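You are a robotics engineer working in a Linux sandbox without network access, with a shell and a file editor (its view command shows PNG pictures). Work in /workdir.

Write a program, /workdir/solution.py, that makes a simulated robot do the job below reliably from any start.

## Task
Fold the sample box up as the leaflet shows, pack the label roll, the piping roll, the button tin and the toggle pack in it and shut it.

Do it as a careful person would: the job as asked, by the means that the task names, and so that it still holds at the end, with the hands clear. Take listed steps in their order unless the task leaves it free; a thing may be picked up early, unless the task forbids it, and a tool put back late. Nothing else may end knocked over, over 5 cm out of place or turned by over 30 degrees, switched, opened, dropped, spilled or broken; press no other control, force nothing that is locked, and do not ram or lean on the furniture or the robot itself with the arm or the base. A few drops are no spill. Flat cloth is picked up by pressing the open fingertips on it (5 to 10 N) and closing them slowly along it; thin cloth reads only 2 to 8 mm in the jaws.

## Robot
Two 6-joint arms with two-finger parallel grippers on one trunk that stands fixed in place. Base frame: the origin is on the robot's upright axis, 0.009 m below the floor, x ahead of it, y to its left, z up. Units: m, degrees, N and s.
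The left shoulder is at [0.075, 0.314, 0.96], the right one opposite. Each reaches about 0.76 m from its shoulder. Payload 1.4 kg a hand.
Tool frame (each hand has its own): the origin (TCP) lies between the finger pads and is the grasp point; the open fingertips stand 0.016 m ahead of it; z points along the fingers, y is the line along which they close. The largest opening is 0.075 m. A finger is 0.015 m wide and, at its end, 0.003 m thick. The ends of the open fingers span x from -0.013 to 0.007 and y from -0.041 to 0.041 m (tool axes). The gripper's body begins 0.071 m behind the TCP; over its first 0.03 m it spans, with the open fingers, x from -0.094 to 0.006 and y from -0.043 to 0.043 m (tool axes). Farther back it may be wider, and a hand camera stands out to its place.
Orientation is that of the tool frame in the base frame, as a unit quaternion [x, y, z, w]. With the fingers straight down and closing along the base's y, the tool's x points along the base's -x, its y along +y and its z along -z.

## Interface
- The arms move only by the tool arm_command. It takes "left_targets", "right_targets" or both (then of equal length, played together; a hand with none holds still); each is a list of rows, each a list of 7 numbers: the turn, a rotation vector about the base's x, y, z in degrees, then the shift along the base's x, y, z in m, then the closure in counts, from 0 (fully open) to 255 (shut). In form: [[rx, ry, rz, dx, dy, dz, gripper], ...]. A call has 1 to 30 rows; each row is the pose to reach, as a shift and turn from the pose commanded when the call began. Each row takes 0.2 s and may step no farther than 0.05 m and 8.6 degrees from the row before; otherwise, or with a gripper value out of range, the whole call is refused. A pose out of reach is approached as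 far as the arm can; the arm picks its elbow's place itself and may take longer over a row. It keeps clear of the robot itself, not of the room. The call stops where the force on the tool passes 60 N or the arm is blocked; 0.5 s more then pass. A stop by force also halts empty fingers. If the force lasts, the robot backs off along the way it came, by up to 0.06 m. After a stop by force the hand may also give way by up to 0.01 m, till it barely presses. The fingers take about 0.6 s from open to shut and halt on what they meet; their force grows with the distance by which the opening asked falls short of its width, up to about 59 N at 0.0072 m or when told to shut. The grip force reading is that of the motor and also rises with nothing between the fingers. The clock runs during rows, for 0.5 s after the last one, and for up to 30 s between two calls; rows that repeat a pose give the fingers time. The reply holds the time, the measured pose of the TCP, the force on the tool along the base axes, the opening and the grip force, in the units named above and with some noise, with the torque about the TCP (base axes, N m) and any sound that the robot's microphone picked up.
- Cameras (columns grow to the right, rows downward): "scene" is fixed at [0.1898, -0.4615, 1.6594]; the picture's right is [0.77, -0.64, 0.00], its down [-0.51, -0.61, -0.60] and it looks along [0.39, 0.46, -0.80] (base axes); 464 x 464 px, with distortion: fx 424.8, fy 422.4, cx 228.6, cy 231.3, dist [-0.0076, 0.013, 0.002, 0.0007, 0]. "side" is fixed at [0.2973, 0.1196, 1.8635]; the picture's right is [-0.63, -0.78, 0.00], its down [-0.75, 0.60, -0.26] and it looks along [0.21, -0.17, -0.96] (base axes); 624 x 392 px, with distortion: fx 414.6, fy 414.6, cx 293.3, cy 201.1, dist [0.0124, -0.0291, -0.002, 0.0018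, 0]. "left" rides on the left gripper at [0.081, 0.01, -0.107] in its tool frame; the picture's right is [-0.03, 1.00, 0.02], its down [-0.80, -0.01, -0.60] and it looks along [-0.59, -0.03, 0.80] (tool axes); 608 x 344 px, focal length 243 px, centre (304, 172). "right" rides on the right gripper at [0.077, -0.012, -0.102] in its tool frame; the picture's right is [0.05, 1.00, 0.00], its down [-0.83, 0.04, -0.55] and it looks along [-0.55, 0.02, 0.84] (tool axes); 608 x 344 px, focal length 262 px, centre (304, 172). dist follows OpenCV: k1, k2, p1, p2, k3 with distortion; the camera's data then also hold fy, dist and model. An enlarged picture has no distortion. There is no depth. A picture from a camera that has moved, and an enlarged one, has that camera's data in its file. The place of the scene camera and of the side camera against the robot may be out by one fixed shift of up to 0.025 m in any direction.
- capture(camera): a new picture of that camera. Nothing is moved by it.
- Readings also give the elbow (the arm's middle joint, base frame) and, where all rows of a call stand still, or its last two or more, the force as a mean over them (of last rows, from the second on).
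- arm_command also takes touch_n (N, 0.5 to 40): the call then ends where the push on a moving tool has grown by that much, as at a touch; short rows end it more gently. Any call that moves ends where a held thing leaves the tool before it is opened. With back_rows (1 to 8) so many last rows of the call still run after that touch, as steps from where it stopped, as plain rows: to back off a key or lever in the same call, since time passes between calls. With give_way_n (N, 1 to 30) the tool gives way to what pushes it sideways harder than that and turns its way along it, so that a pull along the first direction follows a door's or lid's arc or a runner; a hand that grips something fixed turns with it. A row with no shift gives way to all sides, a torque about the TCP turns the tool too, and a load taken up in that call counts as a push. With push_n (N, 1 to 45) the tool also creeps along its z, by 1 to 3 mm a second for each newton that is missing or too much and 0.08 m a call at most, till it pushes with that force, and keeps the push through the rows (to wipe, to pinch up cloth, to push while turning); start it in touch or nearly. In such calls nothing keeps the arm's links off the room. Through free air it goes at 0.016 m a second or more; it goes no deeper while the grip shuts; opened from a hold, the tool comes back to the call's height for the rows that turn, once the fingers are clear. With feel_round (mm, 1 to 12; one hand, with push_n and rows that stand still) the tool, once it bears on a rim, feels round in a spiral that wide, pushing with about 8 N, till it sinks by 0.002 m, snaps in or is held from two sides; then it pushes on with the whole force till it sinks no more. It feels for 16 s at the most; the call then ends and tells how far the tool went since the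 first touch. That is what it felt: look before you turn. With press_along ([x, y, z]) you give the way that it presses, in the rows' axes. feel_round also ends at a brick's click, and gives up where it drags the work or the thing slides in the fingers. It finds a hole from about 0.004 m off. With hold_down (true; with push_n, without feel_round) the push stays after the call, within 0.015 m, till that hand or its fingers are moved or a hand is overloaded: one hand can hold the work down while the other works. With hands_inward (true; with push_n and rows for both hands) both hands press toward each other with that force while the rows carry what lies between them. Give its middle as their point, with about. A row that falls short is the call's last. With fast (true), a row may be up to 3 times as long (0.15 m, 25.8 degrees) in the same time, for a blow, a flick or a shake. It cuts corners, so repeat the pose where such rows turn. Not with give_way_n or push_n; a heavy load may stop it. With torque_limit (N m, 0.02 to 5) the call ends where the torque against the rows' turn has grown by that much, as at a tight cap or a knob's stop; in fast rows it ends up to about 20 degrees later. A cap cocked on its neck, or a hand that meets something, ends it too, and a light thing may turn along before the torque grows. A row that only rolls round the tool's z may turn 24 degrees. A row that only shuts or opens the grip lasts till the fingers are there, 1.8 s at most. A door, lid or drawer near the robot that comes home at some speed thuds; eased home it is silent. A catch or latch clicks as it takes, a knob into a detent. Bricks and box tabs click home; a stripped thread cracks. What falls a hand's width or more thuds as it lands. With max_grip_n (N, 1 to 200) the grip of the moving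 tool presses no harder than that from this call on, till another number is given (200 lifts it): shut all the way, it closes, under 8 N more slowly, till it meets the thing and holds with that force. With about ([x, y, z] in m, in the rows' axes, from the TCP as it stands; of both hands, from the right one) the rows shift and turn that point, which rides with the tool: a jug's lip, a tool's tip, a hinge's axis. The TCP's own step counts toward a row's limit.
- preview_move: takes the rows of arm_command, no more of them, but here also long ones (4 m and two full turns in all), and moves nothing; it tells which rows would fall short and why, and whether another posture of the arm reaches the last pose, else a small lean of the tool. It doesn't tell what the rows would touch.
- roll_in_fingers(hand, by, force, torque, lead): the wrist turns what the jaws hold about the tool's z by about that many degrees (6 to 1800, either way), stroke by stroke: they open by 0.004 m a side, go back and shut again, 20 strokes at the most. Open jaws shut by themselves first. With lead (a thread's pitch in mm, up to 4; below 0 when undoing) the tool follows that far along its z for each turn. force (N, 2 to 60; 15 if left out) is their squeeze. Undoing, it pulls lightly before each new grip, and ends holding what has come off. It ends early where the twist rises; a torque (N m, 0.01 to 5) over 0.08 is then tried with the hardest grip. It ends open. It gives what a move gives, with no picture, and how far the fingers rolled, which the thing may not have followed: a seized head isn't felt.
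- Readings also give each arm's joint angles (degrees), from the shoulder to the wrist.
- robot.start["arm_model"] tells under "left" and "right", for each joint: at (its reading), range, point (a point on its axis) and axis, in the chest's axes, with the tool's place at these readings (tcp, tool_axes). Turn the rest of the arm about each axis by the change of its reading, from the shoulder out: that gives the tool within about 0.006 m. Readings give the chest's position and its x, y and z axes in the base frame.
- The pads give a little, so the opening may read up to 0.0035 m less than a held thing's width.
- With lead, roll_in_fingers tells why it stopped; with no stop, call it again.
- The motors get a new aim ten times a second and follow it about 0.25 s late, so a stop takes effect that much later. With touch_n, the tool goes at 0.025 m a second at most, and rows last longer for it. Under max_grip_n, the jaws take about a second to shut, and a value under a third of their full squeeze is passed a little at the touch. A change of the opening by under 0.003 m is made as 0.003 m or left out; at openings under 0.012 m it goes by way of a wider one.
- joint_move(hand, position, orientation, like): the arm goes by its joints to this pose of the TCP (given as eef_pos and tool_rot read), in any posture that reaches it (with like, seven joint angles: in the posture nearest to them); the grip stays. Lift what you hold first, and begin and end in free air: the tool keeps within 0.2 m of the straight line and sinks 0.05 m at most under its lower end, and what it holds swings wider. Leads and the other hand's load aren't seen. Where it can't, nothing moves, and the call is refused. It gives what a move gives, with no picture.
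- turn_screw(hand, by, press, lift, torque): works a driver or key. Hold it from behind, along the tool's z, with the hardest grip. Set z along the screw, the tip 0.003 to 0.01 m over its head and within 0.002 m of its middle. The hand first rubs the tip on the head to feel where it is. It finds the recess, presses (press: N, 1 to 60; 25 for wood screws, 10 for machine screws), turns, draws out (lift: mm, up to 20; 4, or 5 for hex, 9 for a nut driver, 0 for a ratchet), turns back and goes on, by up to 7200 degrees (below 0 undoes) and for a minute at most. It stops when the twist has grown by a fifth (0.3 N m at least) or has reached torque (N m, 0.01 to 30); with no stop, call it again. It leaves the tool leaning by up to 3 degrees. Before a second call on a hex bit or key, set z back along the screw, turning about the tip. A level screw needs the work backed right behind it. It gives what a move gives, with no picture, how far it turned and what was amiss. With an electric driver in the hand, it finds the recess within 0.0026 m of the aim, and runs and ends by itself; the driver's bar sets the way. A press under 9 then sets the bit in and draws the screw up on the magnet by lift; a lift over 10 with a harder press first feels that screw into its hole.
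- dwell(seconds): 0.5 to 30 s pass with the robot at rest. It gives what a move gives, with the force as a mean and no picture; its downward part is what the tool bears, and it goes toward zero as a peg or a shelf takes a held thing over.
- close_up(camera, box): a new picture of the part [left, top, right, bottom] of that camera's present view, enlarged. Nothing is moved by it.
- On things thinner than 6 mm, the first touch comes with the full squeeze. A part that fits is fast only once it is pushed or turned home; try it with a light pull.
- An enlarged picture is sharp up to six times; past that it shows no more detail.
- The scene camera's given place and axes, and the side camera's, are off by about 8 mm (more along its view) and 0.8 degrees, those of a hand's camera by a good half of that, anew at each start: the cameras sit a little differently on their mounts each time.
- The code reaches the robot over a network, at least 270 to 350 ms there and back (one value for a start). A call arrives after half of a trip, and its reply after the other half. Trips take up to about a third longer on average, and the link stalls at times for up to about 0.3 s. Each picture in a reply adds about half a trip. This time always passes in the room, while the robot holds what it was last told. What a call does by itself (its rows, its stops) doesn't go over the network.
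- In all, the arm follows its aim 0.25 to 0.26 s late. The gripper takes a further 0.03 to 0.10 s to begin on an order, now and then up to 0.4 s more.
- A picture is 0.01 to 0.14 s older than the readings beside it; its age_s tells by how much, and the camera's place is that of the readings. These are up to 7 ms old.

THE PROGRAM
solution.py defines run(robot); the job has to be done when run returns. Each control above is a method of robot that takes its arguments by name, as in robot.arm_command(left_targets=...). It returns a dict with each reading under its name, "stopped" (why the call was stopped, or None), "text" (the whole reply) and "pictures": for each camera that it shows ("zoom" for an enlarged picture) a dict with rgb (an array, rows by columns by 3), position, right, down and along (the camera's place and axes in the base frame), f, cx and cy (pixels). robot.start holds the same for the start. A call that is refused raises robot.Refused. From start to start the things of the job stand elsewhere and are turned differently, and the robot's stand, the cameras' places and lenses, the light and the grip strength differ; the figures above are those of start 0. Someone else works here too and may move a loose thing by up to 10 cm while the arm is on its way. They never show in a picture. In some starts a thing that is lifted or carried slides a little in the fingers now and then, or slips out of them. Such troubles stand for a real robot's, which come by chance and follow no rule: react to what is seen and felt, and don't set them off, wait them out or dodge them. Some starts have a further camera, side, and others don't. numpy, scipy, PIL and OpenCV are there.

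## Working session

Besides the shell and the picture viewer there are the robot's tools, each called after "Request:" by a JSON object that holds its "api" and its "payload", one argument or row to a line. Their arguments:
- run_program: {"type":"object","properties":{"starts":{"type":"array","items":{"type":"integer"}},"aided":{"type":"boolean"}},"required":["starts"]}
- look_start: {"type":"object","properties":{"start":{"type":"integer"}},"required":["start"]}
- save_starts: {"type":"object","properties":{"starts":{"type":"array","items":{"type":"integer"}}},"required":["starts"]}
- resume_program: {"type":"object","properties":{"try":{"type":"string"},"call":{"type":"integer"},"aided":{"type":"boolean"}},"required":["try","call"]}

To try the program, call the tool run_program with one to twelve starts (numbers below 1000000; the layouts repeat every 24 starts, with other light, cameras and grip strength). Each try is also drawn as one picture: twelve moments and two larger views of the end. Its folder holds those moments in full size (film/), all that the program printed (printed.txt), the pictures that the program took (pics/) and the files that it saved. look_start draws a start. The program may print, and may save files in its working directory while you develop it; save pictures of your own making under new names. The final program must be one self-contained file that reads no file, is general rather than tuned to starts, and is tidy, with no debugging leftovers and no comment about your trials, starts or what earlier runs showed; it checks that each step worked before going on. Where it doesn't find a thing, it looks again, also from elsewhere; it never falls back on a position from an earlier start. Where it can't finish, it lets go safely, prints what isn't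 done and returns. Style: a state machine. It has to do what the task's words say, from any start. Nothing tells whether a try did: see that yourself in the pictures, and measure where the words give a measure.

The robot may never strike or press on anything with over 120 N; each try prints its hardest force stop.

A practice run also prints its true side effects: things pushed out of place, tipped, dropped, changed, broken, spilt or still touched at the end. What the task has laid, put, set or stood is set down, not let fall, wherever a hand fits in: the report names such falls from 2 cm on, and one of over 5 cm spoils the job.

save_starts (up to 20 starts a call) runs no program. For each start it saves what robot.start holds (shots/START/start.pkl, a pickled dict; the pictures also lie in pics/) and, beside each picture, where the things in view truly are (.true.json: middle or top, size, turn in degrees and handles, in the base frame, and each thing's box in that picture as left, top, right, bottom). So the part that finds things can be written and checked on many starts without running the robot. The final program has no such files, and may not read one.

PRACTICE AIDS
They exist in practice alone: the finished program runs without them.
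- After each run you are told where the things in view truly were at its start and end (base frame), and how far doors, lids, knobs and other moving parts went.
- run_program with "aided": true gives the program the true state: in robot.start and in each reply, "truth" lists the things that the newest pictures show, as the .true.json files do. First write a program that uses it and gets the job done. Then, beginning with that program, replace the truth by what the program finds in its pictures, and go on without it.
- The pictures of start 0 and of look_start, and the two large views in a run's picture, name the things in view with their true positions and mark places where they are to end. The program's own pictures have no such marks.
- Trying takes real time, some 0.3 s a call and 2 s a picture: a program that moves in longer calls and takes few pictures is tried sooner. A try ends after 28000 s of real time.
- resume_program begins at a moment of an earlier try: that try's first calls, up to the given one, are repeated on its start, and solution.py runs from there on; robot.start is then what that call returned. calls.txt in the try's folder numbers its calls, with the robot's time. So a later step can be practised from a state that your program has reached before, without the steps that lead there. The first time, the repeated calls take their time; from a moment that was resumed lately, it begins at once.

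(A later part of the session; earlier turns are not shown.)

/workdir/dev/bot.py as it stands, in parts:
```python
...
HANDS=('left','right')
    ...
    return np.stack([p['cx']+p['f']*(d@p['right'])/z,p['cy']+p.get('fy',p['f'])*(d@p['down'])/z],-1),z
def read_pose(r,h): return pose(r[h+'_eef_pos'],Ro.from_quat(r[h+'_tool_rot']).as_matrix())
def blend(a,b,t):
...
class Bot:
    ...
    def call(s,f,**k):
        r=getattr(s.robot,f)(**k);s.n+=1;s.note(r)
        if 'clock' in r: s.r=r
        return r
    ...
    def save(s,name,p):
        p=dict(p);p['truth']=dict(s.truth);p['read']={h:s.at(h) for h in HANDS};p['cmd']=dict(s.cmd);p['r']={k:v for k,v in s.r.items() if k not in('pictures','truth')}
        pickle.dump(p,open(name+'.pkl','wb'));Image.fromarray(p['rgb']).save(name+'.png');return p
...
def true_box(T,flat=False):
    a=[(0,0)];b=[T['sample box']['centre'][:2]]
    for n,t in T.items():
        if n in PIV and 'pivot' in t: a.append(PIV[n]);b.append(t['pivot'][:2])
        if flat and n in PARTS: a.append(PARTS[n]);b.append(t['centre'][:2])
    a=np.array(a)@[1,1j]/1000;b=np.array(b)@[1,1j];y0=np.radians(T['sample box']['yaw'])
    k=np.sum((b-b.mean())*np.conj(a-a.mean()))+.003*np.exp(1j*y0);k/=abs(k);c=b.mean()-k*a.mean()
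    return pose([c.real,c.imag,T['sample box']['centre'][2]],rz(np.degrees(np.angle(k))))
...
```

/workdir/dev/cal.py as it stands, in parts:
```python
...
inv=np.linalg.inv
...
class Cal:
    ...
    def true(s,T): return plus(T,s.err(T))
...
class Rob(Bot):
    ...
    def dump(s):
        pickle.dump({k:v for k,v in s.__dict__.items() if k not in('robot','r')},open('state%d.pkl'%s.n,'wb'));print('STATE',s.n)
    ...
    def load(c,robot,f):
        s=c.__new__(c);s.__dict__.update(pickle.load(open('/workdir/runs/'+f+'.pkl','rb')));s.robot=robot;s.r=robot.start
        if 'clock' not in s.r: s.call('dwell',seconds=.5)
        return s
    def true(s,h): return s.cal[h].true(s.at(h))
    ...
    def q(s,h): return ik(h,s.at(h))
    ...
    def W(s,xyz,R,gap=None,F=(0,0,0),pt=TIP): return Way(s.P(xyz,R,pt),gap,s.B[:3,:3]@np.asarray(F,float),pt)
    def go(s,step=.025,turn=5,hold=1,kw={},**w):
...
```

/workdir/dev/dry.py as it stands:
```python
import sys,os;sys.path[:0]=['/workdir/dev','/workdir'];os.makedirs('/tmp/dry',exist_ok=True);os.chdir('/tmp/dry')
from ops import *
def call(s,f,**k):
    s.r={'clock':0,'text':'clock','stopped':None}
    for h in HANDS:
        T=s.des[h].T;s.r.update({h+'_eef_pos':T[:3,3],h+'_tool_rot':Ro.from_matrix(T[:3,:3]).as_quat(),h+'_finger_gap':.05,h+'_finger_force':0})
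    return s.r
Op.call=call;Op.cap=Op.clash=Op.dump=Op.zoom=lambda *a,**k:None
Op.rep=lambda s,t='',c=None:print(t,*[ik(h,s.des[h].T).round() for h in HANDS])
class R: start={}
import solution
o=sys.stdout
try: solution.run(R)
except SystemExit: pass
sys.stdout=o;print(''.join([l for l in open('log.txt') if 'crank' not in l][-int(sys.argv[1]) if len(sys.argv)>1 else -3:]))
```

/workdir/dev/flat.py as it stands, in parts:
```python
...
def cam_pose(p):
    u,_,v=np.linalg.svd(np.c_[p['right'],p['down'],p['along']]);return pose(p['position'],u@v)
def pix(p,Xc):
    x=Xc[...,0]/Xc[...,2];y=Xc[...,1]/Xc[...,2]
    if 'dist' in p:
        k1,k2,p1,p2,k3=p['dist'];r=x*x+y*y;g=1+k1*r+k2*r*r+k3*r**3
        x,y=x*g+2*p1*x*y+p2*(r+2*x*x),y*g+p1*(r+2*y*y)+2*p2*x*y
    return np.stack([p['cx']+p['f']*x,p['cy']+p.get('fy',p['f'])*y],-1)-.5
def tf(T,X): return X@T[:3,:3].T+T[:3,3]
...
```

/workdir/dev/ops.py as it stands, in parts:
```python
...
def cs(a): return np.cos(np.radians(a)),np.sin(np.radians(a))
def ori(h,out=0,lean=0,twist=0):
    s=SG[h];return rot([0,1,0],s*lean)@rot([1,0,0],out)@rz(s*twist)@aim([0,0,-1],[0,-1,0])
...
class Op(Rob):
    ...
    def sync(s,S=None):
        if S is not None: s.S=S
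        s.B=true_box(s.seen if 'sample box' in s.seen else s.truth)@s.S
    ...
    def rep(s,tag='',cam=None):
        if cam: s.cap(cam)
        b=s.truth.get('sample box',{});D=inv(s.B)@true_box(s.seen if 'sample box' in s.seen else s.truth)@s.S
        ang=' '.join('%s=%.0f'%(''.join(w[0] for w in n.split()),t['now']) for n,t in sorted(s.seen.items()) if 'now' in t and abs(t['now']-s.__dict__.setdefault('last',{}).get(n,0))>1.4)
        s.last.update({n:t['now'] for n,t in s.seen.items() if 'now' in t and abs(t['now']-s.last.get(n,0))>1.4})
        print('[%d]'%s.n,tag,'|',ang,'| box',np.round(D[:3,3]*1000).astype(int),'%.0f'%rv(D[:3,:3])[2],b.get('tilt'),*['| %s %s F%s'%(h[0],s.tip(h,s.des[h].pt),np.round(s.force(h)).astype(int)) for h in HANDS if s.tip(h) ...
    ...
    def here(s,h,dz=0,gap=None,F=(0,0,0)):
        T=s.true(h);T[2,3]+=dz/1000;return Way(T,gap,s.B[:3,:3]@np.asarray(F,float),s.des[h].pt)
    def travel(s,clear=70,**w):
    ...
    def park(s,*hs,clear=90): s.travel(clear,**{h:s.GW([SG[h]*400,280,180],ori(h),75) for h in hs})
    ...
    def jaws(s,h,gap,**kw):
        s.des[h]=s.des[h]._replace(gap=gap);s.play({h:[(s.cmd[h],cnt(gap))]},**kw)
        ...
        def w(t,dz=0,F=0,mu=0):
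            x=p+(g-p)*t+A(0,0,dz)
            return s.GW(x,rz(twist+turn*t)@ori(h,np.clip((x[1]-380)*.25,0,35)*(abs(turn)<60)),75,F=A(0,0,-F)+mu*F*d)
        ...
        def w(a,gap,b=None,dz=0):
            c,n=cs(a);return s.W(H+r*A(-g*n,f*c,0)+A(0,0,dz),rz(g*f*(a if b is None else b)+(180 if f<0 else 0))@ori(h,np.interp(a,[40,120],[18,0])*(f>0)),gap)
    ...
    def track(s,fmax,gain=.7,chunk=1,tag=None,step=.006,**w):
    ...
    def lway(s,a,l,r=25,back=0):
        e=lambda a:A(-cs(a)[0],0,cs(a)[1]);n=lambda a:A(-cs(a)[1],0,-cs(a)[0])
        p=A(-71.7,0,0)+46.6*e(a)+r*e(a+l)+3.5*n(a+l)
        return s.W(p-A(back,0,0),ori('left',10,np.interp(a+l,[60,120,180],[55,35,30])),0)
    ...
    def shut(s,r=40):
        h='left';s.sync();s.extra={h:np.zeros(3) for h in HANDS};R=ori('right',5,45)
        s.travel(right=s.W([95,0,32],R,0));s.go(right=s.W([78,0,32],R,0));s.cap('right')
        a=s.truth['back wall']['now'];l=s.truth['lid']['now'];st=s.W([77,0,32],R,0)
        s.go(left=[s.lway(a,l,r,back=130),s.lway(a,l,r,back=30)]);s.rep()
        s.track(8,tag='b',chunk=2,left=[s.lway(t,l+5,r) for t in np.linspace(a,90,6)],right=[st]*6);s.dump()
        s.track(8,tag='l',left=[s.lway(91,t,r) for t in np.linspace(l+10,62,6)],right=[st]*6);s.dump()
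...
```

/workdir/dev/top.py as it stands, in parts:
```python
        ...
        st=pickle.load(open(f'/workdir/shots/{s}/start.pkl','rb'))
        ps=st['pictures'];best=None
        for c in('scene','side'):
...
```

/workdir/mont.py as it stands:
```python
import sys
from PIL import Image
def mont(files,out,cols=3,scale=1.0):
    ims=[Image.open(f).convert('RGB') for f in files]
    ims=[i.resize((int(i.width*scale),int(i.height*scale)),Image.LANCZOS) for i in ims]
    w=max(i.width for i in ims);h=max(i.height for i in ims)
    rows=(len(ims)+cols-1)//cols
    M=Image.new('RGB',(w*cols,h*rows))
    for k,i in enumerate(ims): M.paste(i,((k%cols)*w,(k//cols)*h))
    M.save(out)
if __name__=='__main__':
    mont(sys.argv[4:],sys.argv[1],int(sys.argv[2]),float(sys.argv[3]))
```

Request:
{"api": "resume_program", "payload": {
  "try": "042_start2",
  "call": 360,
  "aided": true
}}

```text
start 2: the program ran to its end; ended at 1009 s after 52 calls; force stops 0; side effects: trim box front is still touched; trim box lid is still touched; trim piping was dropped, not set down; label roll was let fall 3 cm into its place; piping roll was let fall 5 cm into its place; picture: runs/045_start2/film.png
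truly, at the start (base frame, m): sample box middle [0.395, -0.072, 0.741], turned -75.0 degrees; label roll middle [0.477, 0.178, 0.75]; sample box inside top [0.397, -0.071, 0.742], turned -75.0 degrees; piping roll middle [0.305, 0.258, 0.75]; button tin middle [0.242, -0.261, 0.749], turned 76.0 degrees; toggle pack middle [0.202, -0.356, 0.749], turned -4.0 degrees; sample box right front ear middle [0.33, -0.203, 0.741], turned to -0.0 degrees (shut 90.0, open 0.0); sample box right side middle [0.424, -0.178, 0.741], turned to 0.0 degrees (shut 90.0, open 0.0); sample box wall top middle [0.277, -0.103, 0.741], turned to -0.0 degrees (shut 90.0, open 0.0); sample box inner wall middle [0.252, -0.11, 0.741], turned to 0.0 degrees (shut 90.0, open 0.0); sample box front wall middle [0.303, -0.096, 0.741], turned to -0.0 degrees (shut 90.0, open 0.0); sample box left front ear middle [0.273, 0.01, 0.741], turned to -0.0 degrees (shut 90.0, open 0.0); sample box left side middle [0.367, 0.035, 0.741], turned to 0.0 degrees (shut 90.0, open 0.0); sample box right back ear middle [0.515, -0.153, 0.741], turned to 0.0 degrees (shut 90.0, open 0.0); sample box left back ear middle [0.459, 0.059, 0.741], turned to 0.0 degrees (shut 90.0, open 0.0); sample box back wall middle [0.487, -0.047, 0.741], turned to -0.0 degrees (shut 90.0, open 0.0)
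truly, at the end (base frame, m): sample box middle [0.396, -0.09, 0.741], turned -4.0 degrees; label roll middle [0.481, 0.376, 0.75]; sample box inside top [0.397, -0.089, 0.742], turned -4.0 degrees; piping roll middle [0.4, 0.375, 0.75]; button tin middle [0.381, -0.34, 0.749], turned 63.0 degrees; toggle pack middle [0.34, -0.417, 0.749], turned 0.0 degrees; sample box wall top middle [0.391, -0.159, 0.789], turned to 81.3 degrees (shut 90.0, open 0.0); sample box front wall middle [0.391, -0.162, 0.765], turned to 89.5 degrees (shut 90.0, open 0.0); sample box inner wall middle [0.391, -0.155, 0.766], turned to 97.8 degrees (shut 90.0, open 0.0); sample box lid middle [0.398, -0.075, 0.825], turned to 56.2 degrees (shut 90.0, open 0.0); sample box back wall middle [0.402, -0.019, 0.765], turned to 90.5 degrees (shut 90.0, open 0.0); sample box lid flap middle [0.392, -0.145, 0.848], turned to 73.9 degrees (shut 90.0, open 0.0); sample box right back ear middle [0.461, -0.027, 0.764], turned to 90.0 degrees (shut 90.0, open 0.0); sample box left back ear middle [0.341, -0.018, 0.765], turned to 90.0 degrees (shut 90.0, open 0.0); sample box right lid wing middle [0.474, -0.093, 0.812], turned to 102.8 degrees (shut 90.0, open 0.0); sample box left lid wing middle [0.316, -0.081, 0.811], turned to 93.9 degrees (shut 90.0, open 0.0)
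truly, parts that move: sample box right front ear turns from 90 (shut) to 0 (open) degrees: -0 at the start, -0 to -0 on the way, -0 at the end; sample box right side turns from 90 (shut) to 0 (open) degrees: 0 at the start, 0 to 90.8 on the way, 90.8 at the end; sample box wall top turns from 90 (shut) to 0 (open) degrees: -0 at the start, -0 to 81.3 on the way, 81.3 at the end; sample box inner wall turns from 90 (shut) to 0 (open) degrees: 0 at the start, 0 to 97.8 on the way, 97.8 at the end; sample box front wall turns from 90 (shut) to 0 (open) degrees: -0 at the start, -0 to 89.5 on the way, 89.5 at the end; sample box left front ear turns from 90 (shut) to 0 (open) degrees: -0 at the start, -0 to -0 on the way, -0 at the end; sample box left side turns from 90 (shut) to 0 (open) degrees: 0 at the start, 0 to 88.8 on the way, 88.8 at the end; sample box right back ear turns from 90 (shut) to 0 (open) degrees: 0 at the start, 0 to 145.9 on the way, 90 at the end
```

```bash
cd /workdir && cat $(./last)/log.txt | cut -c1-180
```

```text
[366] ear | lbe=153 | box [0 0 0] -0 0 | l [-40.7 -75.2  26.1] F[0 0 0]
[367] rel | lbe=90 | box [0 0 0] -0 0 | l [-68.1 -57.6  73.8] F[0 0 0]
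[370] ear | rbe=146 | box [ 0 -1  0] 0 0 | l [-32.7  68.6  24. ] F[0 1 0]
  # 371 stopped in row 5 (left hand): the held thing left the tool; the commanded pose is now the measured one []
[371] rel | rbe=136 | box [ 0 -1  0] 0 0 | l [-37.2  62.4  23.4] F[ 1  0 -1]
STATE 374
[380] lifted | bw=14 l=10 rbe=87 rs=91 | box [0 0 0] 0 0 | l [-241.4   -0.6   73.3] F[-3 -1  5]
[381] lifted | bw=23 | box [0 0 0] 0 0 | l [-225.7   -1.3  101. ] F[-3 -1  7]
[382] lifted | bw=33 | box [-1  0  0] 0 0 | l [-205.8   -2.1  126. ] F[-2  0  6]
[383] lifted | bw=43 | box [-1  0  0] 0 0 | l [-181.5   -2.4  146.8] F[-1  0  7]
[387] let go | bw=17 l=-0 | box [-1  0  0] 0 0 | l [-224.9    4.   144. ] F[ 0 -1  1]
STATE 387
[388]  | bw=25 l=4 lf=90 | box [0 0 0] 0 0 | l [-185.2   -3.2   19.2] F[ 4  2 -2]
[389] b0 [-138    0   28] | bw=8 l=44 lf=79 | box [9 1 0] -2 0 | l [-144.8    5.7   42.7] F[ 9  2 -6]
[390] b2 [-129    0   43] | bw=22 l=38 | box [9 1 0] -2 0 | l [-124.    -3.    37.6] F[ 1  1 -1]
[391] b4 [-117    0   56] | bw=28 l=36 | box [9 1 0] -2 0 | l [-120.1   -2.6   44.1] F[ 3  1 -1]
[392] b6 [-102    0   65] | bw=45 | box [9 1 0] -2 0 | l [-103.2   -2.8   59. ] F[ 3  0 -1]
[393] b8 [-85   0  70] | bw=62 l=38 | box [9 1 0] -2 0 | l [-83.1   2.5  73.7] F[ 3  0 -1]
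[394] b10 [-68   0  72] | bw=74 l=40 rbe=89 | box [9 1 0] -2 0 | l [-64.4   4.   75.7] F[ 3  0 -2]
[396] rel | bw=36 l=24 | box [9 1 0] -2 0 | l [-137.7    1.9   45.8] F[1 0 0]
STATE 397
[401]  | lf=74 rbe=87 | box [0 0 0] 0 0 | l [-157.5   -2.2   57.1] F[-1  0  0] | r [79.  -0.4 30.8] F[0 0 1]
[402] b0 [77  0 32] | bw=45 | box [4 0 0] 0 0 | l [-117.8   -1.3   65.5] F[ 1  0 -1] | r [79.2  0.1 30.5] F[-1  0  0]
[403] b2 [77  0 32] | bw=63 l=31 rbe=88 | box [4 0 0] -0 0 | l [-90.    0.4  77.3] F[ 2  0 -1] | r [78.3 -0.1 30.6] F[-1  0  0]
[404] b4 [77  0 32] | bw=83 l=36 | box [5 1 0] -1 0 | l [-57.7   1.9  79.5] F[ 2  0 -1] | r [78.3 -0.5 30.3] F[-1  0  1]
STATE 404
[405] l0 [77  0 32] | bw=86 | box [5 1 0] -1 0 | l [-52.9   1.6  78.6] F[ 2  0 -1] | r [78.4 -0.2 30.7] F[-2  0  0]
[406] l1 [77  0 32] | bw=88 | box [5 1 0] -1 0 | l [-49.7   1.8  77.4] F[ 3  0 -3] | r [78.2 -0.5 30.4] F[-2  0  1]
[407] l2 [77  0 32] | bw=90 l=39 rbe=90 | box [4 1 0] -0 0 | l [-46.1   0.8  75.5] F[ 2  0 -2] | r [77.3 -0.1 30.8] F[-1  0  1]
[408] l3 [77  0 32] | l=44 | box [4 1 0] -0 0 | l [-44.    0.6  73.7] F[ 2  0 -3] | r [77.4 -0.1 30.8] F[-1  0  2]
[409] l4 [77  0 32] | l=50 | box [4 1 0] -0 0 | l [-41.3   0.4  70.3] F[ 2  0 -3] | r [77.2  0.2 31.8] F[-1  0  2]
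[410] l5 [77  0 32] | l=56 | box [4 1 0] -0 0 | l [-38.8   0.5  67.2] F[ 2  0 -3] | r [77.2  0.2 31.8] F[-2  0  2]
STATE 410
{'name': 'sample box lid flap', 'centre': [0.392, -0.145, 0.848], 'handles': [[0.391, -0.154, 0.841]], 'moves': 'turns', 'axis': [1.0, -0.08, 0.0], 'pivot': [0.393, -0.13, 0.861], 
```

```bash
cd /workdir
cat >> dev/ops.py <<'E'
    def tway(s,l,f,r=16,off=3.5,**k):
        e=lambda a:A(-cs(a)[0],0,cs(a)[1]);n=lambda a:A(-cs(a)[1],0,-cs(a)[0])
        return s.W(A(-71.7,0,46.6)+133.2*e(90+l)+r*e(90+l+f)+off*n(90+l+f),ori('right',5,55),0,**k)
E
cat > solution.py <<'E'
import sys;sys.path.insert(0,'/workdir/dev')
from ops import *
def run(robot):
    sys.stdout=open('log.txt','w',1)
    s=Op.load(robot,'045_start2/state410');s.sync();R=ori('right',5,55);s.extra={h:np.zeros(3) for h in HANDS}
    s.go(left=s.lway(90,60,35)._replace(F=s.B[:3,:3]@A(1,0,-2)));s.rep()
    s.go(right=[s.W([100,0,45],R),s.W([95,0,120],R)]);s.rep();s.sync();l=s.truth['lid']['now']+s.truth['back wall']['now']-90
    s.go(step=.006,right=[s.tway(l,74,off=15),s.tway(l,74),s.tway(l+4,74,F=(-.5,0,-.5))]);s.rep('on flap')
    L=ori('left',5,45);s.go(left=[s.here('left'),s.W([-70,0,85],L),s.W([-95,0,50],L),s.W([-90,0,33],L),s.W([-75,0,33],L)]);s.rep('behind');s.dump()
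    st=s.W([-75,0,33],L,0)
    P=[(l+5,82),(l+6,90),(l+7,98),(68,104),(72,104),(75,104),(78,102),(80,100)]
    s.track(10,tag='t',right=[s.tway(*p) for p in P],left=[st]*len(P));s.dump()
    s.go(right=[s.here('right'),s.W([85,0,65],R),s.W([70,0,105],R)],left=st);s.rep('off flap');R=ori('right',5,35)
    s.go(step=.008,right=[s.W([45,0,100],R),s.W([50,0,49],R,F=(0,0,-3))]);s.rep('down')
    s.go(right=s.here('right',F=(0,0,-10)),hold=15);s.rep();s.go(left=[s.here('left'),s.W([-120,0,60],L)]);s.rep()
    s.go(right=[s.here('right'),s.here('right',70)],hold=15);s.rep();s.call('dwell',seconds=20);s.rep();s.dump()
E
```

```text
(no output)
```

Request:
{"api": "resume_program", "payload": {
  "try": "045_start2",
  "call": 410,
  "aided": true
}}

```text
start 2: the program ran to its end; ended at 1066 s after 18 calls; force stops 0; side effects: trim piping was dropped, not set down; label roll was let fall 3 cm into its place; piping roll was let fall 5 cm into its place; picture: runs/046_start2/film.png
truly, at the start (base frame, m): sample box middle [0.395, -0.072, 0.741], turned -75.0 degrees; label roll middle [0.477, 0.178, 0.75]; sample box inside top [0.397, -0.071, 0.742], turned -75.0 degrees; piping roll middle [0.305, 0.258, 0.75]; button tin middle [0.242, -0.261, 0.749], turned 76.0 degrees; toggle pack middle [0.202, -0.356, 0.749], turned -4.0 degrees; sample box right front ear middle [0.33, -0.203, 0.741], turned to -0.0 degrees (shut 90.0, open 0.0); sample box right side middle [0.424, -0.178, 0.741], turned to 0.0 degrees (shut 90.0, open 0.0); sample box wall top middle [0.277, -0.103, 0.741], turned to -0.0 degrees (shut 90.0, open 0.0); sample box inner wall middle [0.252, -0.11, 0.741], turned to 0.0 degrees (shut 90.0, open 0.0); sample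 box front wall middle [0.303, -0.096, 0.741], turned to -0.0 degrees (shut 90.0, open 0.0); sample box left front ear middle [0.273, 0.01, 0.741], turned to -0.0 degrees (shut 90.0, open 0.0); sample box left side middle [0.367, 0.035, 0.741], turned to 0.0 degrees (shut 90.0, open 0.0); sample box right back ear middle [0.515, -0.153, 0.741], turned to 0.0 degrees (shut 90.0, open 0.0); sample box left back ear middle [0.459, 0.059, 0.741], turned to 0.0 degrees (shut 90.0, open 0.0); sample box back wall middle [0.487, -0.047, 0.741], turned to -0.0 degrees (shut 90.0, open 0.0)
truly, at the end (base frame, m): sample box middle [0.394, -0.115, 0.741], turned -4.0 degrees; label roll middle [0.481, 0.376, 0.75]; sample box inside top [0.395, -0.113, 0.742], turned -4.0 degrees; piping roll middle [0.4, 0.375, 0.75]; button tin middle [0.381, -0.34, 0.749], turned 63.0 degrees; toggle pack middle [0.34, -0.417, 0.749], turned 0.0 degrees; sample box lid middle [0.403, 0.0, 0.841], turned to 32.0 degrees (shut 90.0, open 0.0); sample box wall top middle [0.389, -0.183, 0.789], turned to 81.4 degrees (shut 90.0, open 0.0); sample box inner wall middle [0.39, -0.179, 0.766], turned to 97.6 degrees (shut 90.0, open 0.0); sample box front wall middle [0.389, -0.187, 0.765], turned to 89.4 degrees (shut 90.0, open 0.0); sample box back wall middle [0.401, -0.028, 0.759], turned to 47.7 degrees (shut 90.0, open 0.0); sample box right lid wing middle [0.48, -0.022, 0.847], turned to 102.7 degrees (shut 90.0, open 0.0); sample box left lid wing middle [0.321, -0.011, 0.847], turned to 93.9 degrees (shut 90.0, open 0.0); sample box right back ear middle [0.459, -0.05, 0.764], turned to 87.4 degrees (shut 90.0, open 0.0); sample box lid flap middle [0.402, -0.005, 0.915], turned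 to 74.0 degrees (shut 90.0, open 0.0); sample box left back ear middle [0.339, -0.042, 0.765], turned to 90.0 degrees (shut 90.0, open 0.0)
truly, parts that move: sample box right front ear turns from 90 (shut) to 0 (open) degrees: -0 at the start, -0 to -0 on the way, -0 at the end; sample box right side turns from 90 (shut) to 0 (open) degrees: 0 at the start, 0 to 90.8 on the way, 90.8 at the end; sample box wall top turns from 90 (shut) to 0 (open) degrees: -0 at the start, -0 to 81.4 on the way, 81.4 at the end; sample box inner wall turns from 90 (shut) to 0 (open) degrees: 0 at the start, 0 to 97.8 on the way, 97.6 at the end; sample box front wall turns from 90 (shut) to 0 (open) degrees: -0 at the start, -0 to 89.5 on the way, 89.4 at the end; sample box left front ear turns from 90 (shut) to 0 (open) degrees: -0 at the start, -0 to -0 on the way, -0 at the end; sample box left side turns from 90 (shut) to 0 (open) degrees: 0 at the start, 0 to 88.8 on the way, 88.8 at the end; sample box right back ear turns from 90 (shut) to 0 (open) degrees: 0 at the start, 0 to 145.9 on the way, 87.4 at the end
```

```bash
cd /workdir && cat $(./last)/log.txt | cut -c1-180
```

```text
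[411]  |  | box [0 0 0] 0 0 | l [-43.    0.2  67.4] F[ 1  0 -3] | r [73.6  0.2 32. ] F[-2  0  2]
[412]  |  | box [0 0 0] 0 0 | l [-43.    0.2  67.4] F[ 1  0 -2] | r [ 98.2   1.8 118.4] F[-1  0  0]
[413] on flap | l=58 lf=77 | box [0 0 0] 0 0 | l [-43.2   0.   66.5] F[ 1  0 -3] | r [ 59.5   0.6 102. ] F[-1  0  0]
[414] behind |  | box [0 0 0] -0 0 | l [-75.9  -1.3  30. ] F[0 0 0] | r [ 59.6   0.8 101.9] F[-1  0  0]
STATE 414
[415] t0 [-75   0  33] | lf=82 | box [0 0 0] -0 0 | l [-76.7   0.5  32. ] F[1 0 0] | r [58.1  0.1 98.3] F[0 0 1]
[416] t1 [-75   0  33] | l=60 lf=85 | box [0 0 0] -0 0 | l [-75.   -0.7  31.1] F[0 0 0] | r [58.5  0.5 95. ] F[-1  1  0]
[417] t2 [-75   0  33] | lf=88 | box [0 0 0] -0 0 | l [-76.3   0.4  32.1] F[1 0 0] | r [56.9 -0.2 92.2] F[-1  1  0]
[418] t3 [-75   0  33] | bw=53 l=32 rbe=88 | box [19  1  3] 0 3 | l [-74.8  -0.3  32.5] F[0 0 1] | r [58.5  0.9 78.8] F[-2  1  0]
[419] t4 [-75   0  33] |  | box [19  0  3] 0 3 | l [-76.9   0.4  32.1] F[1 0 0] | r [59.4  0.3 71.3] F[-1  1  0]
[420] t5 [-75   0  33] |  | box [20  1  3] -1 3 | l [-73.6   0.8  33.1] F[ 0 -1  1] | r [59.5 -1.1 65.1] F[0 0 1]
[421] t6 [-75   0  33] |  | box [21  0  2] 1 2 | l [-76.2  -1.4  32.5] F[1 0 0] | r [62.7 -0.4 56.7] F[-1  0  1]
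[422] t7 [-75   0  33] |  | box [22  0  2] 0 2 | l [-74.7  -1.   32. ] F[0 0 1] | r [62.5 -0.1 54.2] F[-1  0  1]
STATE 422
[423] off flap |  | box [22  0  2] 0 1 | l [-76.2   0.4  32.5] F[ 1  0 -1] | r [ 71.7   1.7 104.5] F[0 0 0]
[424] down |  | box [23  0  2] 0 1 | l [-76.2   0.4  32.5] F[ 1  0 -1] | r [55.4 -5.2 39.2] F[ 0  0 -1]
[425]  |  | box [23  0  2] 0 2 | l [-76.2   0.4  32.5] F[ 1  0 -1] | r [66.5 -7.8 24.2] F[ 0  0 -4]
[426]  | bw=50 | box [23  0  2] 0 2 | l [-123.4    3.1   59.2] F[ 2  0 -1] | r [66.5 -7.9 24.2] F[ 0  0 -4]
[427]  | bw=48 lf=74 | box [24  0  0] 0 0 | l [-123.5    2.5   59.1] F[ 2  0 -1] | r [68.8 -7.1 93.8] F[0 0 1]
[428]  |  | box [24  0  0] 0 0 | l [-123.5    2.5   59.1] F[ 2  0 -1] | r [68.8 -7.1 93.8] F[0 0 1]
STATE 428
```

```bash
cd /workdir && cat > solution.py <<'E'
import sys;sys.path.insert(0,'/workdir/dev')
from ops import *
def run(robot):
    sys.stdout=open('log.txt','w',1)
    s=Op.load(robot,'045_start2/state410');s.sync();R=ori('right',5,55);s.extra['right']*=0
    s.go(right=[s.W([100,0,45],R),s.W([95,0,100],R)]);s.rep()
    P=[(62,74,15),(66,74,8),(67,76,3.5),(68,85,3.5),(69,95,3.5),(70,104,3.5),(73,104,3.5),(76,104,3.5),(78,102,3.5)]
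    s.track(8,tag='t',right=[s.tway(l,f,14,o) for l,f,o in P],left=[s.lway(90,l,35) for l,f,o in P]);s.dump()
    s.go(right=[s.here('right'),s.W([85,0,70],R),s.W([70,0,105],R)]);s.rep('off flap');R=ori('right',5,35)
    s.go(step=.008,right=[s.W([45,0,100],R),s.W([50,0,49],R,F=(0,0,-3))]);s.rep('down')
    s.go(right=s.here('right',F=(0,0,-10)),hold=15);s.rep();s.go(left=[s.here('left'),s.here('left',70)]);s.rep();s.dump()
    s.go(right=[s.here('right'),s.here('right',70)],hold=15);s.rep();s.call('dwell',seconds=20);s.rep();s.dump()
E
```

```text
(no output)
```

Request:
{"api": "resume_program", "payload": {
  "try": "045_start2",
  "call": 410,
  "aided": true
}}

```text
start 2: the program ran to its end; ended at 1061 s after 16 calls; force stops 0; side effects: trim piping was dropped, not set down; label roll was let fall 3 cm into its place; piping roll was let fall 5 cm into its place; picture: runs/047_start2/film.png
truly, at the start (base frame, m): sample box middle [0.395, -0.072, 0.741], turned -75.0 degrees; label roll middle [0.477, 0.178, 0.75]; sample box inside top [0.397, -0.071, 0.742], turned -75.0 degrees; piping roll middle [0.305, 0.258, 0.75]; button tin middle [0.242, -0.261, 0.749], turned 76.0 degrees; toggle pack middle [0.202, -0.356, 0.749], turned -4.0 degrees; sample box right front ear middle [0.33, -0.203, 0.741], turned to -0.0 degrees (shut 90.0, open 0.0); sample box right side middle [0.424, -0.178, 0.741], turned to 0.0 degrees (shut 90.0, open 0.0); sample box wall top middle [0.277, -0.103, 0.741], turned to -0.0 degrees (shut 90.0, open 0.0); sample box inner wall middle [0.252, -0.11, 0.741], turned to 0.0 degrees (shut 90.0, open 0.0); sample box front wall middle [0.303, -0.096, 0.741], turned to -0.0 degrees (shut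 90.0, open 0.0); sample box left front ear middle [0.273, 0.01, 0.741], turned to -0.0 degrees (shut 90.0, open 0.0); sample box left side middle [0.367, 0.035, 0.741], turned to 0.0 degrees (shut 90.0, open 0.0); sample box right back ear middle [0.515, -0.153, 0.741], turned to 0.0 degrees (shut 90.0, open 0.0); sample box left back ear middle [0.459, 0.059, 0.741], turned to 0.0 degrees (shut 90.0, open 0.0); sample box back wall middle [0.487, -0.047, 0.741], turned to -0.0 degrees (shut 90.0, open 0.0)
truly, at the end (base frame, m): sample box middle [0.396, -0.091, 0.741], turned -5.0 degrees; label roll middle [0.481, 0.376, 0.75]; piping roll middle [0.4, 0.375, 0.75]; button tin middle [0.381, -0.34, 0.749], turned 63.0 degrees; toggle pack middle [0.34, -0.417, 0.749], turned 0.0 degrees; sample box wall top middle [0.39, -0.16, 0.789], turned to 81.3 degrees (shut 90.0, open 0.0); sample box lid middle [0.396, -0.084, 0.786], turned to 93.8 degrees (shut 90.0, open 0.0); sample box inner wall middle [0.391, -0.156, 0.766], turned to 97.8 degrees (shut 90.0, open 0.0); sample box lid flap middle [0.391, -0.151, 0.766], turned to 85.9 degrees (shut 90.0, open 0.0); sample box front wall middle [0.39, -0.163, 0.765], turned to 89.5 degrees (shut 90.0, open 0.0); sample box back wall middle [0.402, -0.019, 0.765], turned to 87.4 degrees (shut 90.0, open 0.0); sample box left lid wing middle [0.316, -0.08, 0.769], turned to 93.9 degrees (shut 90.0, open 0.0); sample box left side middle [0.309, -0.084, 0.765], turned to 89.6 degrees (shut 90.0, open 0.0); sample box right side middle [0.482, -0.098, 0.765], turned to 90.8 degrees (shut 90.0, open 0.0); leaflet middle [0.595, -0.503, 0.872], turned -102.0 degrees
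truly, parts that move: sample box right front ear turns from 90 (shut) to 0 (open) degrees: -0 at the start, -0 to -0 on the way, -0 at the end; sample box right side turns from 90 (shut) to 0 (open) degrees: 0 at the start, 0 to 90.8 on the way, 90.8 at the end; sample box wall top turns from 90 (shut) to 0 (open) degrees: -0 at the start, -0 to 81.3 on the way, 81.3 at the end; sample box inner wall turns from 90 (shut) to 0 (open) degrees: 0 at the start, 0 to 97.8 on the way, 97.8 at the end; sample box front wall turns from 90 (shut) to 0 (open) degrees: -0 at the start, -0 to 89.5 on the way, 89.5 at the end; sample box left front ear turns from 90 (shut) to 0 (open) degrees: -0 at the start, -0 to -0 on the way, -0 at the end; sample box left side turns from 90 (shut) to 0 (open) degrees: 0 at the start, 0 to 89.6 on the way, 89.6 at the end; sample box right back ear turns from 90 (shut) to 0 (open) degrees: 0 at the start, 0 to 90 on the way, 89.4 at the end
```

```bash
cd /workdir && cat $(./last)/log.txt | cut -c1-180
```

```text
[411]  |  | box [0 0 0] -0 0 | l [-42.4  -0.   67.3] F[ 2  1 -4] | r [97.7  1.4 98.2] F[-1  0  1]
[412] t0 [-42   0  66] | l=60 | box [0 0 0] -0 0 | l [-40.9  -0.3  65.8] F[ 2  0 -3] | r [ 68.3   0.  107.9] F[-1  1  0]
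[413] t1 [-41   0  64] | l=63 | box [0 0 0] -0 0 | l [-40.    0.2  63.6] F[ 2  1 -3] | r [66.8 -2.2 91.3] F[-2  1  0]
[414] t2 [-41   0  63] |  | box [0 0 0] -0 0 | l [-40.3   0.6  64.4] F[ 3  1 -4] | r [63.   1.4 91.5] F[-2  1  1]
[415] t3 [-41   0  63] | l=65 lf=80 | box [0 0 0] -0 0 | l [-39.4   0.2  62.4] F[ 2  1 -3] | r [62.6  1.1 85.7] F[-3  0  0]
[416] t4 [-40   0  62] | l=68 lf=86 | box [0 0 0] -0 0 | l [-40.4   0.3  62.7] F[ 2  0 -3] | r [60.5  1.1 80.9] F[-3  0 -1]
[417] t5 [-40   0  62] | bw=89 l=73 lf=89 | box [0 0 0] -0 0 | l [-38.8   0.   59.1] F[ 2  0 -3] | r [58.   1.4 79.3] F[-3  0  0]
[418] t6 [-39   0  60] |  | box [0 0 0] -0 0 | l [-39.3  -0.   58.8] F[ 2  0 -3] | r [60.6 -0.3 70.5] F[-4  1 -1]
[419] t7 [-39   0  58] | l=75 lf=93 | box [0 0 0] -0 0 | l [-39.8  -0.1  58.3] F[ 2  0 -3] | r [60.7  0.4 63.2] F[-4  1  0]
[420] t8 [-38   0  57] | l=80 lf=95 | box [0 0 0] -0 0 | l [-38.1   0.1  55.5] F[ 2  0 -3] | r [60.8 -0.3 58.8] F[-3  0  0]
STATE 420
[421] off flap |  | box [0 0 0] -0 0 | l [-37.6   0.2  55.4] F[ 2  0 -3] | r [ 71.7   1.  103.3] F[0 0 1]
[422] down | lbe=92 l=93 lf=87 | box [0 0 0] 0 0 | l [-37.2  -1.1  49.3] F[1 0 0] | r [54.3 -2.9 43.3] F[ 0  0 -1]
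[423]  |  | box [0 0 0] 0 0 | l [-37.2  -1.1  49.3] F[1 0 0] | r [55.4 -3.4 41.2] F[ 0  0 -9]
[424]  |  | box [0 0 0] 0 0 | l [-37.7  -0.2 121.8] F[0 0 0] | r [55.3 -3.4 41.2] F[ 0  0 -9]
STATE 424
[425]  | bw=87 lbe=90 | box [1 0 0] -0 0 | l [-38.3  -1.1 121.5] F[0 0 0] | r [ 57.1  -2.9 110.8] F[0 0 1]
[426]  |  | box [1 0 0] -0 0 | l [-38.3  -1.1 121.5] F[0 0 0] | r [ 57.1  -2.9 110.8] F[0 0 1]
STATE 426
```

```bash
cd /workdir
ls shots/1 shots/1/pics; python3 mont.py v/a.png 4 .6 shots/{0,1,2,3,4,5,6,7,8,9,10,11}/pics/*_scene.png
```

```text
shots/1:
pics
start.pkl

shots/1/pics:
000_left.json
000_left.png
000_left.true.json
000_right.json
000_right.png
000_right.true.json
000_scene.json
000_scene.png
000_scene.true.json
000_side.json
000_side.png
000_side.true.json
```

View /workdir/v/a.png

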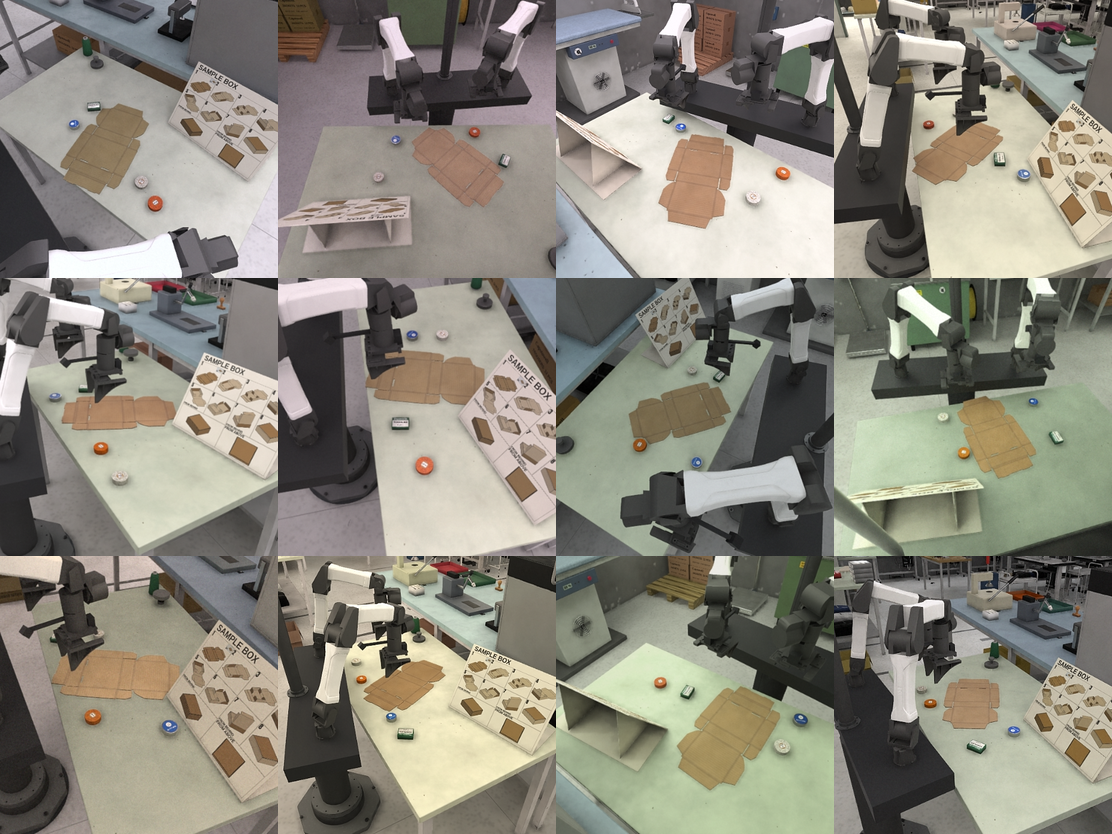

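```bash
cd /workdir && cat dev/top.py; cat > /tmp/lay.py <<'E'
import sys,json,glob;sys.path.insert(0,'/workdir/dev')
from flat import *
ims=[]
for k in range(12):
    T={}
    for f in glob.glob('shots/%d/pics/*.true.json'%k):
        j=json.load(open(f));j=j if isinstance(j,list) else j.get('things',j)
        for t in j: T[t['name']]=t
    st=pickle.load(open('shots/%d/start.pkl'%k,'rb'));p=st['pictures']['scene'];z=T['sample box']['centre'][2]
    u,v=np.meshgrid(np.arange(350),np.arange(225));X=np.stack([.95-v*.004,.7-u*.004,0*u+z],-1)
    U=pix(p,tf(np.linalg.inv(cam_pose(p)),X)).astype('f4');im=cv2.remap(p['rgb'],U[...,0],U[...,1],cv2.INTER_LINEAR)
    P=lambda x,y:(int((.7-y)/.004),int((.95-x)/.004))
    for n,t in T.items():
        if 'sample box' in n or 'size' not in t: continue
        c=np.array(t['centre'][:2]);R=rz(t.get('yaw') or 0)[:2,:2];q=[P(*(c+R@(np.array(t['size'][:2])/2*s))) for s in((1,1),(1,-1),(-1,-1),(-1,1))]
        cv2.polylines(im,[np.array(q)],True,(255,0,0))
    cv2.rectangle(im,P(.42-.17,.135),P(.42+.29,-.135),(0,0,255));cv2.circle(im,P(.4,.03),int(.25/.004),(255,0,255));cv2.putText(im,str(k),(3,15),0,.5,(255,0,0));ims.append(im)
    if k==0: print([ (n,t.get('size')) for n,t in T.items() if 'sample box' not in n])
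    print(k,[np.round(st[h+'_eef_pos'],2).tolist() for h in HANDS],[(c,q['rgb'].shape[:2],round(q['f'])) for c,q in st['pictures'].items()])
Image.fromarray(np.vstack([np.hstack(ims[i:i+4]) for i in(0,4,8)])).save('v/a.png')
E
python3 /tmp/lay.py
```

```text
import sys;sys.path.insert(0,'/workdir/dev')
from cal import *
import json,glob
def top(p,z,res=.003,x=(0,1.0),y=(-.6,.6)):
    xs=np.arange(x[1],x[0],-res);ys=np.arange(y[1],y[0],-res)
    X=np.stack(np.broadcast_arrays(xs[:,None],ys[None],z),-1)
    U=pix(p,tf(inv(cam_pose(p)),X)).astype('f4')
    return cv2.remap(p['rgb'],U[...,0],U[...,1],cv2.INTER_LINEAR)
if __name__=='__main__':
    ims=[]
    for s in range(12):
        st=pickle.load(open(f'/workdir/shots/{s}/start.pkl','rb'))
        ps=st['pictures'];best=None
        for c in('scene','side'):
            if c in ps:
                im=top(ps[c],.742);sc=(im[150:300,80:320].max(2)>100).mean()
                if best is None or sc>best[0]: best=(sc,im)
        im=best[1].copy()
        for xx in(.2,.3,.4,.6): cv2.line(im,(0,int((1-xx)/.003)),(400,int((1-xx)/.003)),(255,0,0) if xx==.2 else (0,0,255),1)
        cv2.line(im,(200,0),(200,333),(0,0,255),1);cv2.putText(im,str(s),(5,20),0,.7,(255,255,0),2);ims.append(im)
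    Image.fromarray(np.vstack([np.hstack(ims[i:i+4]) for i in(0,4,8)])).save('/workdir/v/a.png')
[('label roll', None), ('piping roll', None), ('button tin', [0.047, 0.047, 0.022]), ('toggle pack', [0.06, 0.04, 0.022])]
0 [[0.23, 0.5, 1.01], [0.29, -0.42, 0.96]] [('scene', (464, 464), 425), ('right', (344, 608), 262), ('left', (344, 608), 243), ('side', (392, 624), 415)]
1 [[0.26, 0.09, 1.02], [0.33, -0.21, 0.99]] [('scene', (464, 464), 346), ('right', (344, 608), 280), ('left', (344, 608), 272), ('side', (392, 624), 498)]
2 [[0.26, 0.09, 1.0], [0.31, -0.24, 0.95]] [('scene', (464, 464), 370), ('right', (344, 608), 292), ('left', (344, 608), 286), ('side', (392, 624), 508)]
3 [[0.3, 0.14, 1.0], [0.37, -0.21, 0.97]] [('scene', (464, 464), 417), ('right', (344, 608), 254), ('left', (344, 608), 263), ('side', (392, 624), 535)]
4 [[0.29, 0.16, 0.97], [0.36, -0.16, 0.94]] [('scene', (464, 464), 597), ('right', (344, 608), 280), ('left', (344, 608), 274), ('side', (392, 624), 508)]
5 [[0.35, 0.5, 0.95], [0.28, -0.18, 1.0]] [('scene', (464, 464), 473), ('right', (344, 608), 270), ('left', (344, 608), 250), ('side', (392, 624), 391)]
6 [[0.28, 0.43, 1.02], [0.34, -0.19, 0.95]] [('scene', (464, 464), 381), ('right', (344, 608), 275), ('left', (344, 608), 275), ('side', (392, 624), 540)]
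7 [[0.31, 0.25, 1.02], [0.27, -0.04, 0.94]] [('scene', (464, 464), 359), ('right', (344, 608), 238), ('left', (344, 608), 282), ('side', (392, 624), 430)]
8 [[0.27, 0.03, 1.0], [0.31, -0.25, 0.95]] [('scene', (464, 464), 500), ('right', (344, 608), 288), ('left', (344, 608), 274), ('side', (392, 624), 445)]
9 [[0.34, 0.21, 0.98], [0.32, -0.08, 0.96]] [('scene', (464, 464), 515), ('right', (344, 608), 302), ('left', (344, 608), 261), ('side', (392, 624), 540)]
10 [[0.29, 0.16, 1.0], [0.31, -0.12, 0.94]] [('scene', (464, 464), 396), ('right', (344, 608), 272), ('left', (344, 608), 276), ('side', (392, 624), 535)]
11 [[0.34, 0.2, 0.95], [0.26, -0.08, 1.01]] [('scene', (464, 464), 534), ('right', (344, 608), 292), ('left', (344, 608), 274), ('side', (392, 624), 540)]
```

View /workdir/v/a.png

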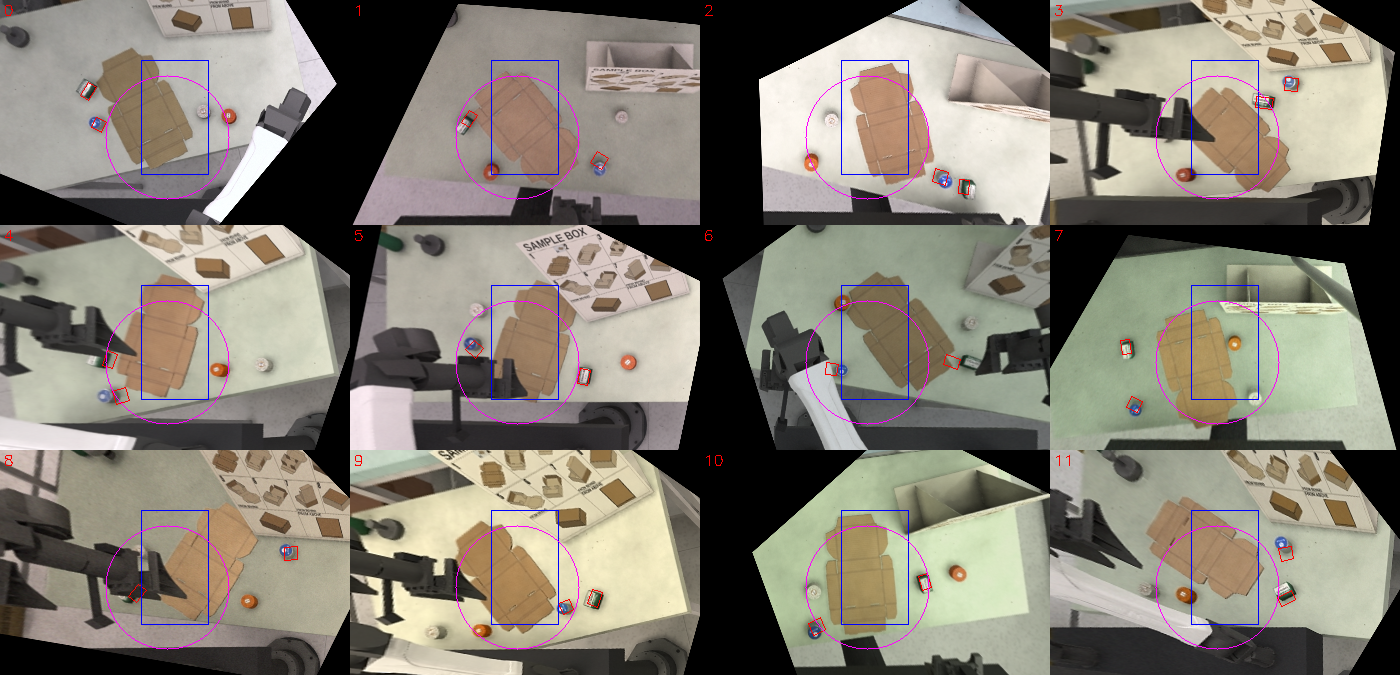

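```bash
cd /workdir && cat > /tmp/lay2.py <<'E'
import sys,json,glob;sys.path.insert(0,'/workdir/dev')
from flat import *
for k in range(12):
    T={}
    for f in glob.glob('shots/%d/pics/*.true.json'%k):
        j=json.load(open(f));j=j if isinstance(j,list) else j.get('things',j)
        for t in j: T[t['name']]=t
    L=T.get('leaflet');b=T['sample box']
    o=' '.join('%s(%d,%d)'%(n[0],*(np.array(T[n]['centre'][:2])*1000)) for n in('label roll','piping roll','button tin','toggle pack') if n in T)
    if L:
        R=rz(L['yaw']+90)[:2,:2];c=np.array(L['centre'][:2]);f=lambda p:tuple(int(v) for v in R.T@(np.array(p[:2])-c)*1000)
        B=true_box({n.replace('sample box ',''):t for n,t in T.items()},True)
        print(k,'stand',L['yaw']+90,'corner',((c+R@A(-.095,.21))*1000).astype(int),'| in stand frame: robot',f([0,0]),'blank',f(tf(B,A(0,.06,0))),b['yaw']-L['yaw']-90,o)
    else: print(k,o)
E
python3 /tmp/lay2.py
```

```text
0 l(498,-111) p(482,-208) b(450,304) t(584,346)
1 l(508,-382) p(294,119) b(308,-298) t(474,223)
2 l(477,178) p(305,258) b(242,-261) t(202,-356)
3 l(392,245) p(238,158) b(612,-267) t(538,-157)
4 l(387,-375) p(368,-205) b(266,217) t(411,260)
5 l(584,181) p(396,-407) b(453,201) t(341,-236)
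6 l(549,-304) p(630,170) b(373,173) t(402,-308)
7 l(278,-112) p(493,-31) b(231,362) t(462,396)
8 l(535,100) p(340,-315) b(535,-464) t(376,151)
9 l(233,354) p(238,169) b(323,-165) t(357,-281)
10 l(398,234) p(460,-330) b(245,232) t(421,-200)
11 l(358,287) p(339,141) b(535,-245) t(355,-246)
```

```bash
cd /workdir
cat >> dev/ops.py <<'E'
    def pway(s,h,hinge,u,R0,d,psi,gap,N=0,dz=0,cmd=None):
        U=A(*u,0);k=np.sign((R0.T@U)[1]);R=rot(np.cross(U,[0,0,1]),psi)@R0
        return s.W(A(*hinge,1.5+dz)-d*U,R,gap if cmd is None else cmd,F=(0,0,-N),pt=A(.004,-k*(gap/2)/1000,.016))
    def pinch(s,h,hinge,u,L,R0,top=35,grip=13,N=22):
        d=66-L;w=lambda *a,**k:s.pway(h,hinge,u,R0,d,*a,**k);G=lambda:1000*s.r[h+'_finger_gap'];rep=lambda t:s.rep('%s gap %.1f f %.0f'%(t,G(),s.r[h+'_finger_force']))
        s.holder=None;s.travel(**{h:w(-3,75,0,15)});s.go(step=.005,**{h:[w(-3.5,75),w(-3.5,75,4),w(-3.5,75,N)]});rep('down')
        s.jaws(h,0,max_grip_n=grip);rep('grip')
        for p in np.arange(3,top+1,8): s.go(turn=2.5,**{h:w(p,G(),N,cmd=0)});rep('psi %d'%p)
E
cat > solution.py <<'E'
import sys;sys.path.insert(0,'/workdir/dev')
from ops import *
def run(robot):
    sys.stdout=open('log.txt','w',1)
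    s=Op.load(robot,'021_start2/state61');s.sync();h='right';s.park('left')
    s.pinch(h,(86.45,0),(1,0),47.45,ori(h,20));s.cap(h,'l1');s.dump()
E
python3 dev/dry.py 8
```

```text
down gap 50.0 f 0 [-22.   1. 113.  63.  87. -23.] [ 28.  35. 113.  11.  94.  22.]
grip gap 50.0 f 0 [-22.   1. 113.  63.  87. -23.] [ 28.  35. 113.  11.  94.  22.]
psi 3 gap 50.0 f 0 [-22.   1. 113.  63.  87. -23.] [ 32.  37. 108.  17. 101.  25.]
psi 11 gap 50.0 f 0 [-22.   1. 113.  63.  87. -23.] [ 36.  40. 102.  24. 109.  26.]
psi 19 gap 50.0 f 0 [-22.   1. 113.  63.  87. -23.] [ 39.  44.  96.  32. 116.  28.]
psi 27 gap 50.0 f 0 [-22.   1. 113.  63.  87. -23.] [ 42.  49.  89.  41. 123.  31.]
psi 35 gap 50.0 f 0 [-22.   1. 113.  63.  87. -23.] [ 44.  54.  80.  50. 129.  34.]
```

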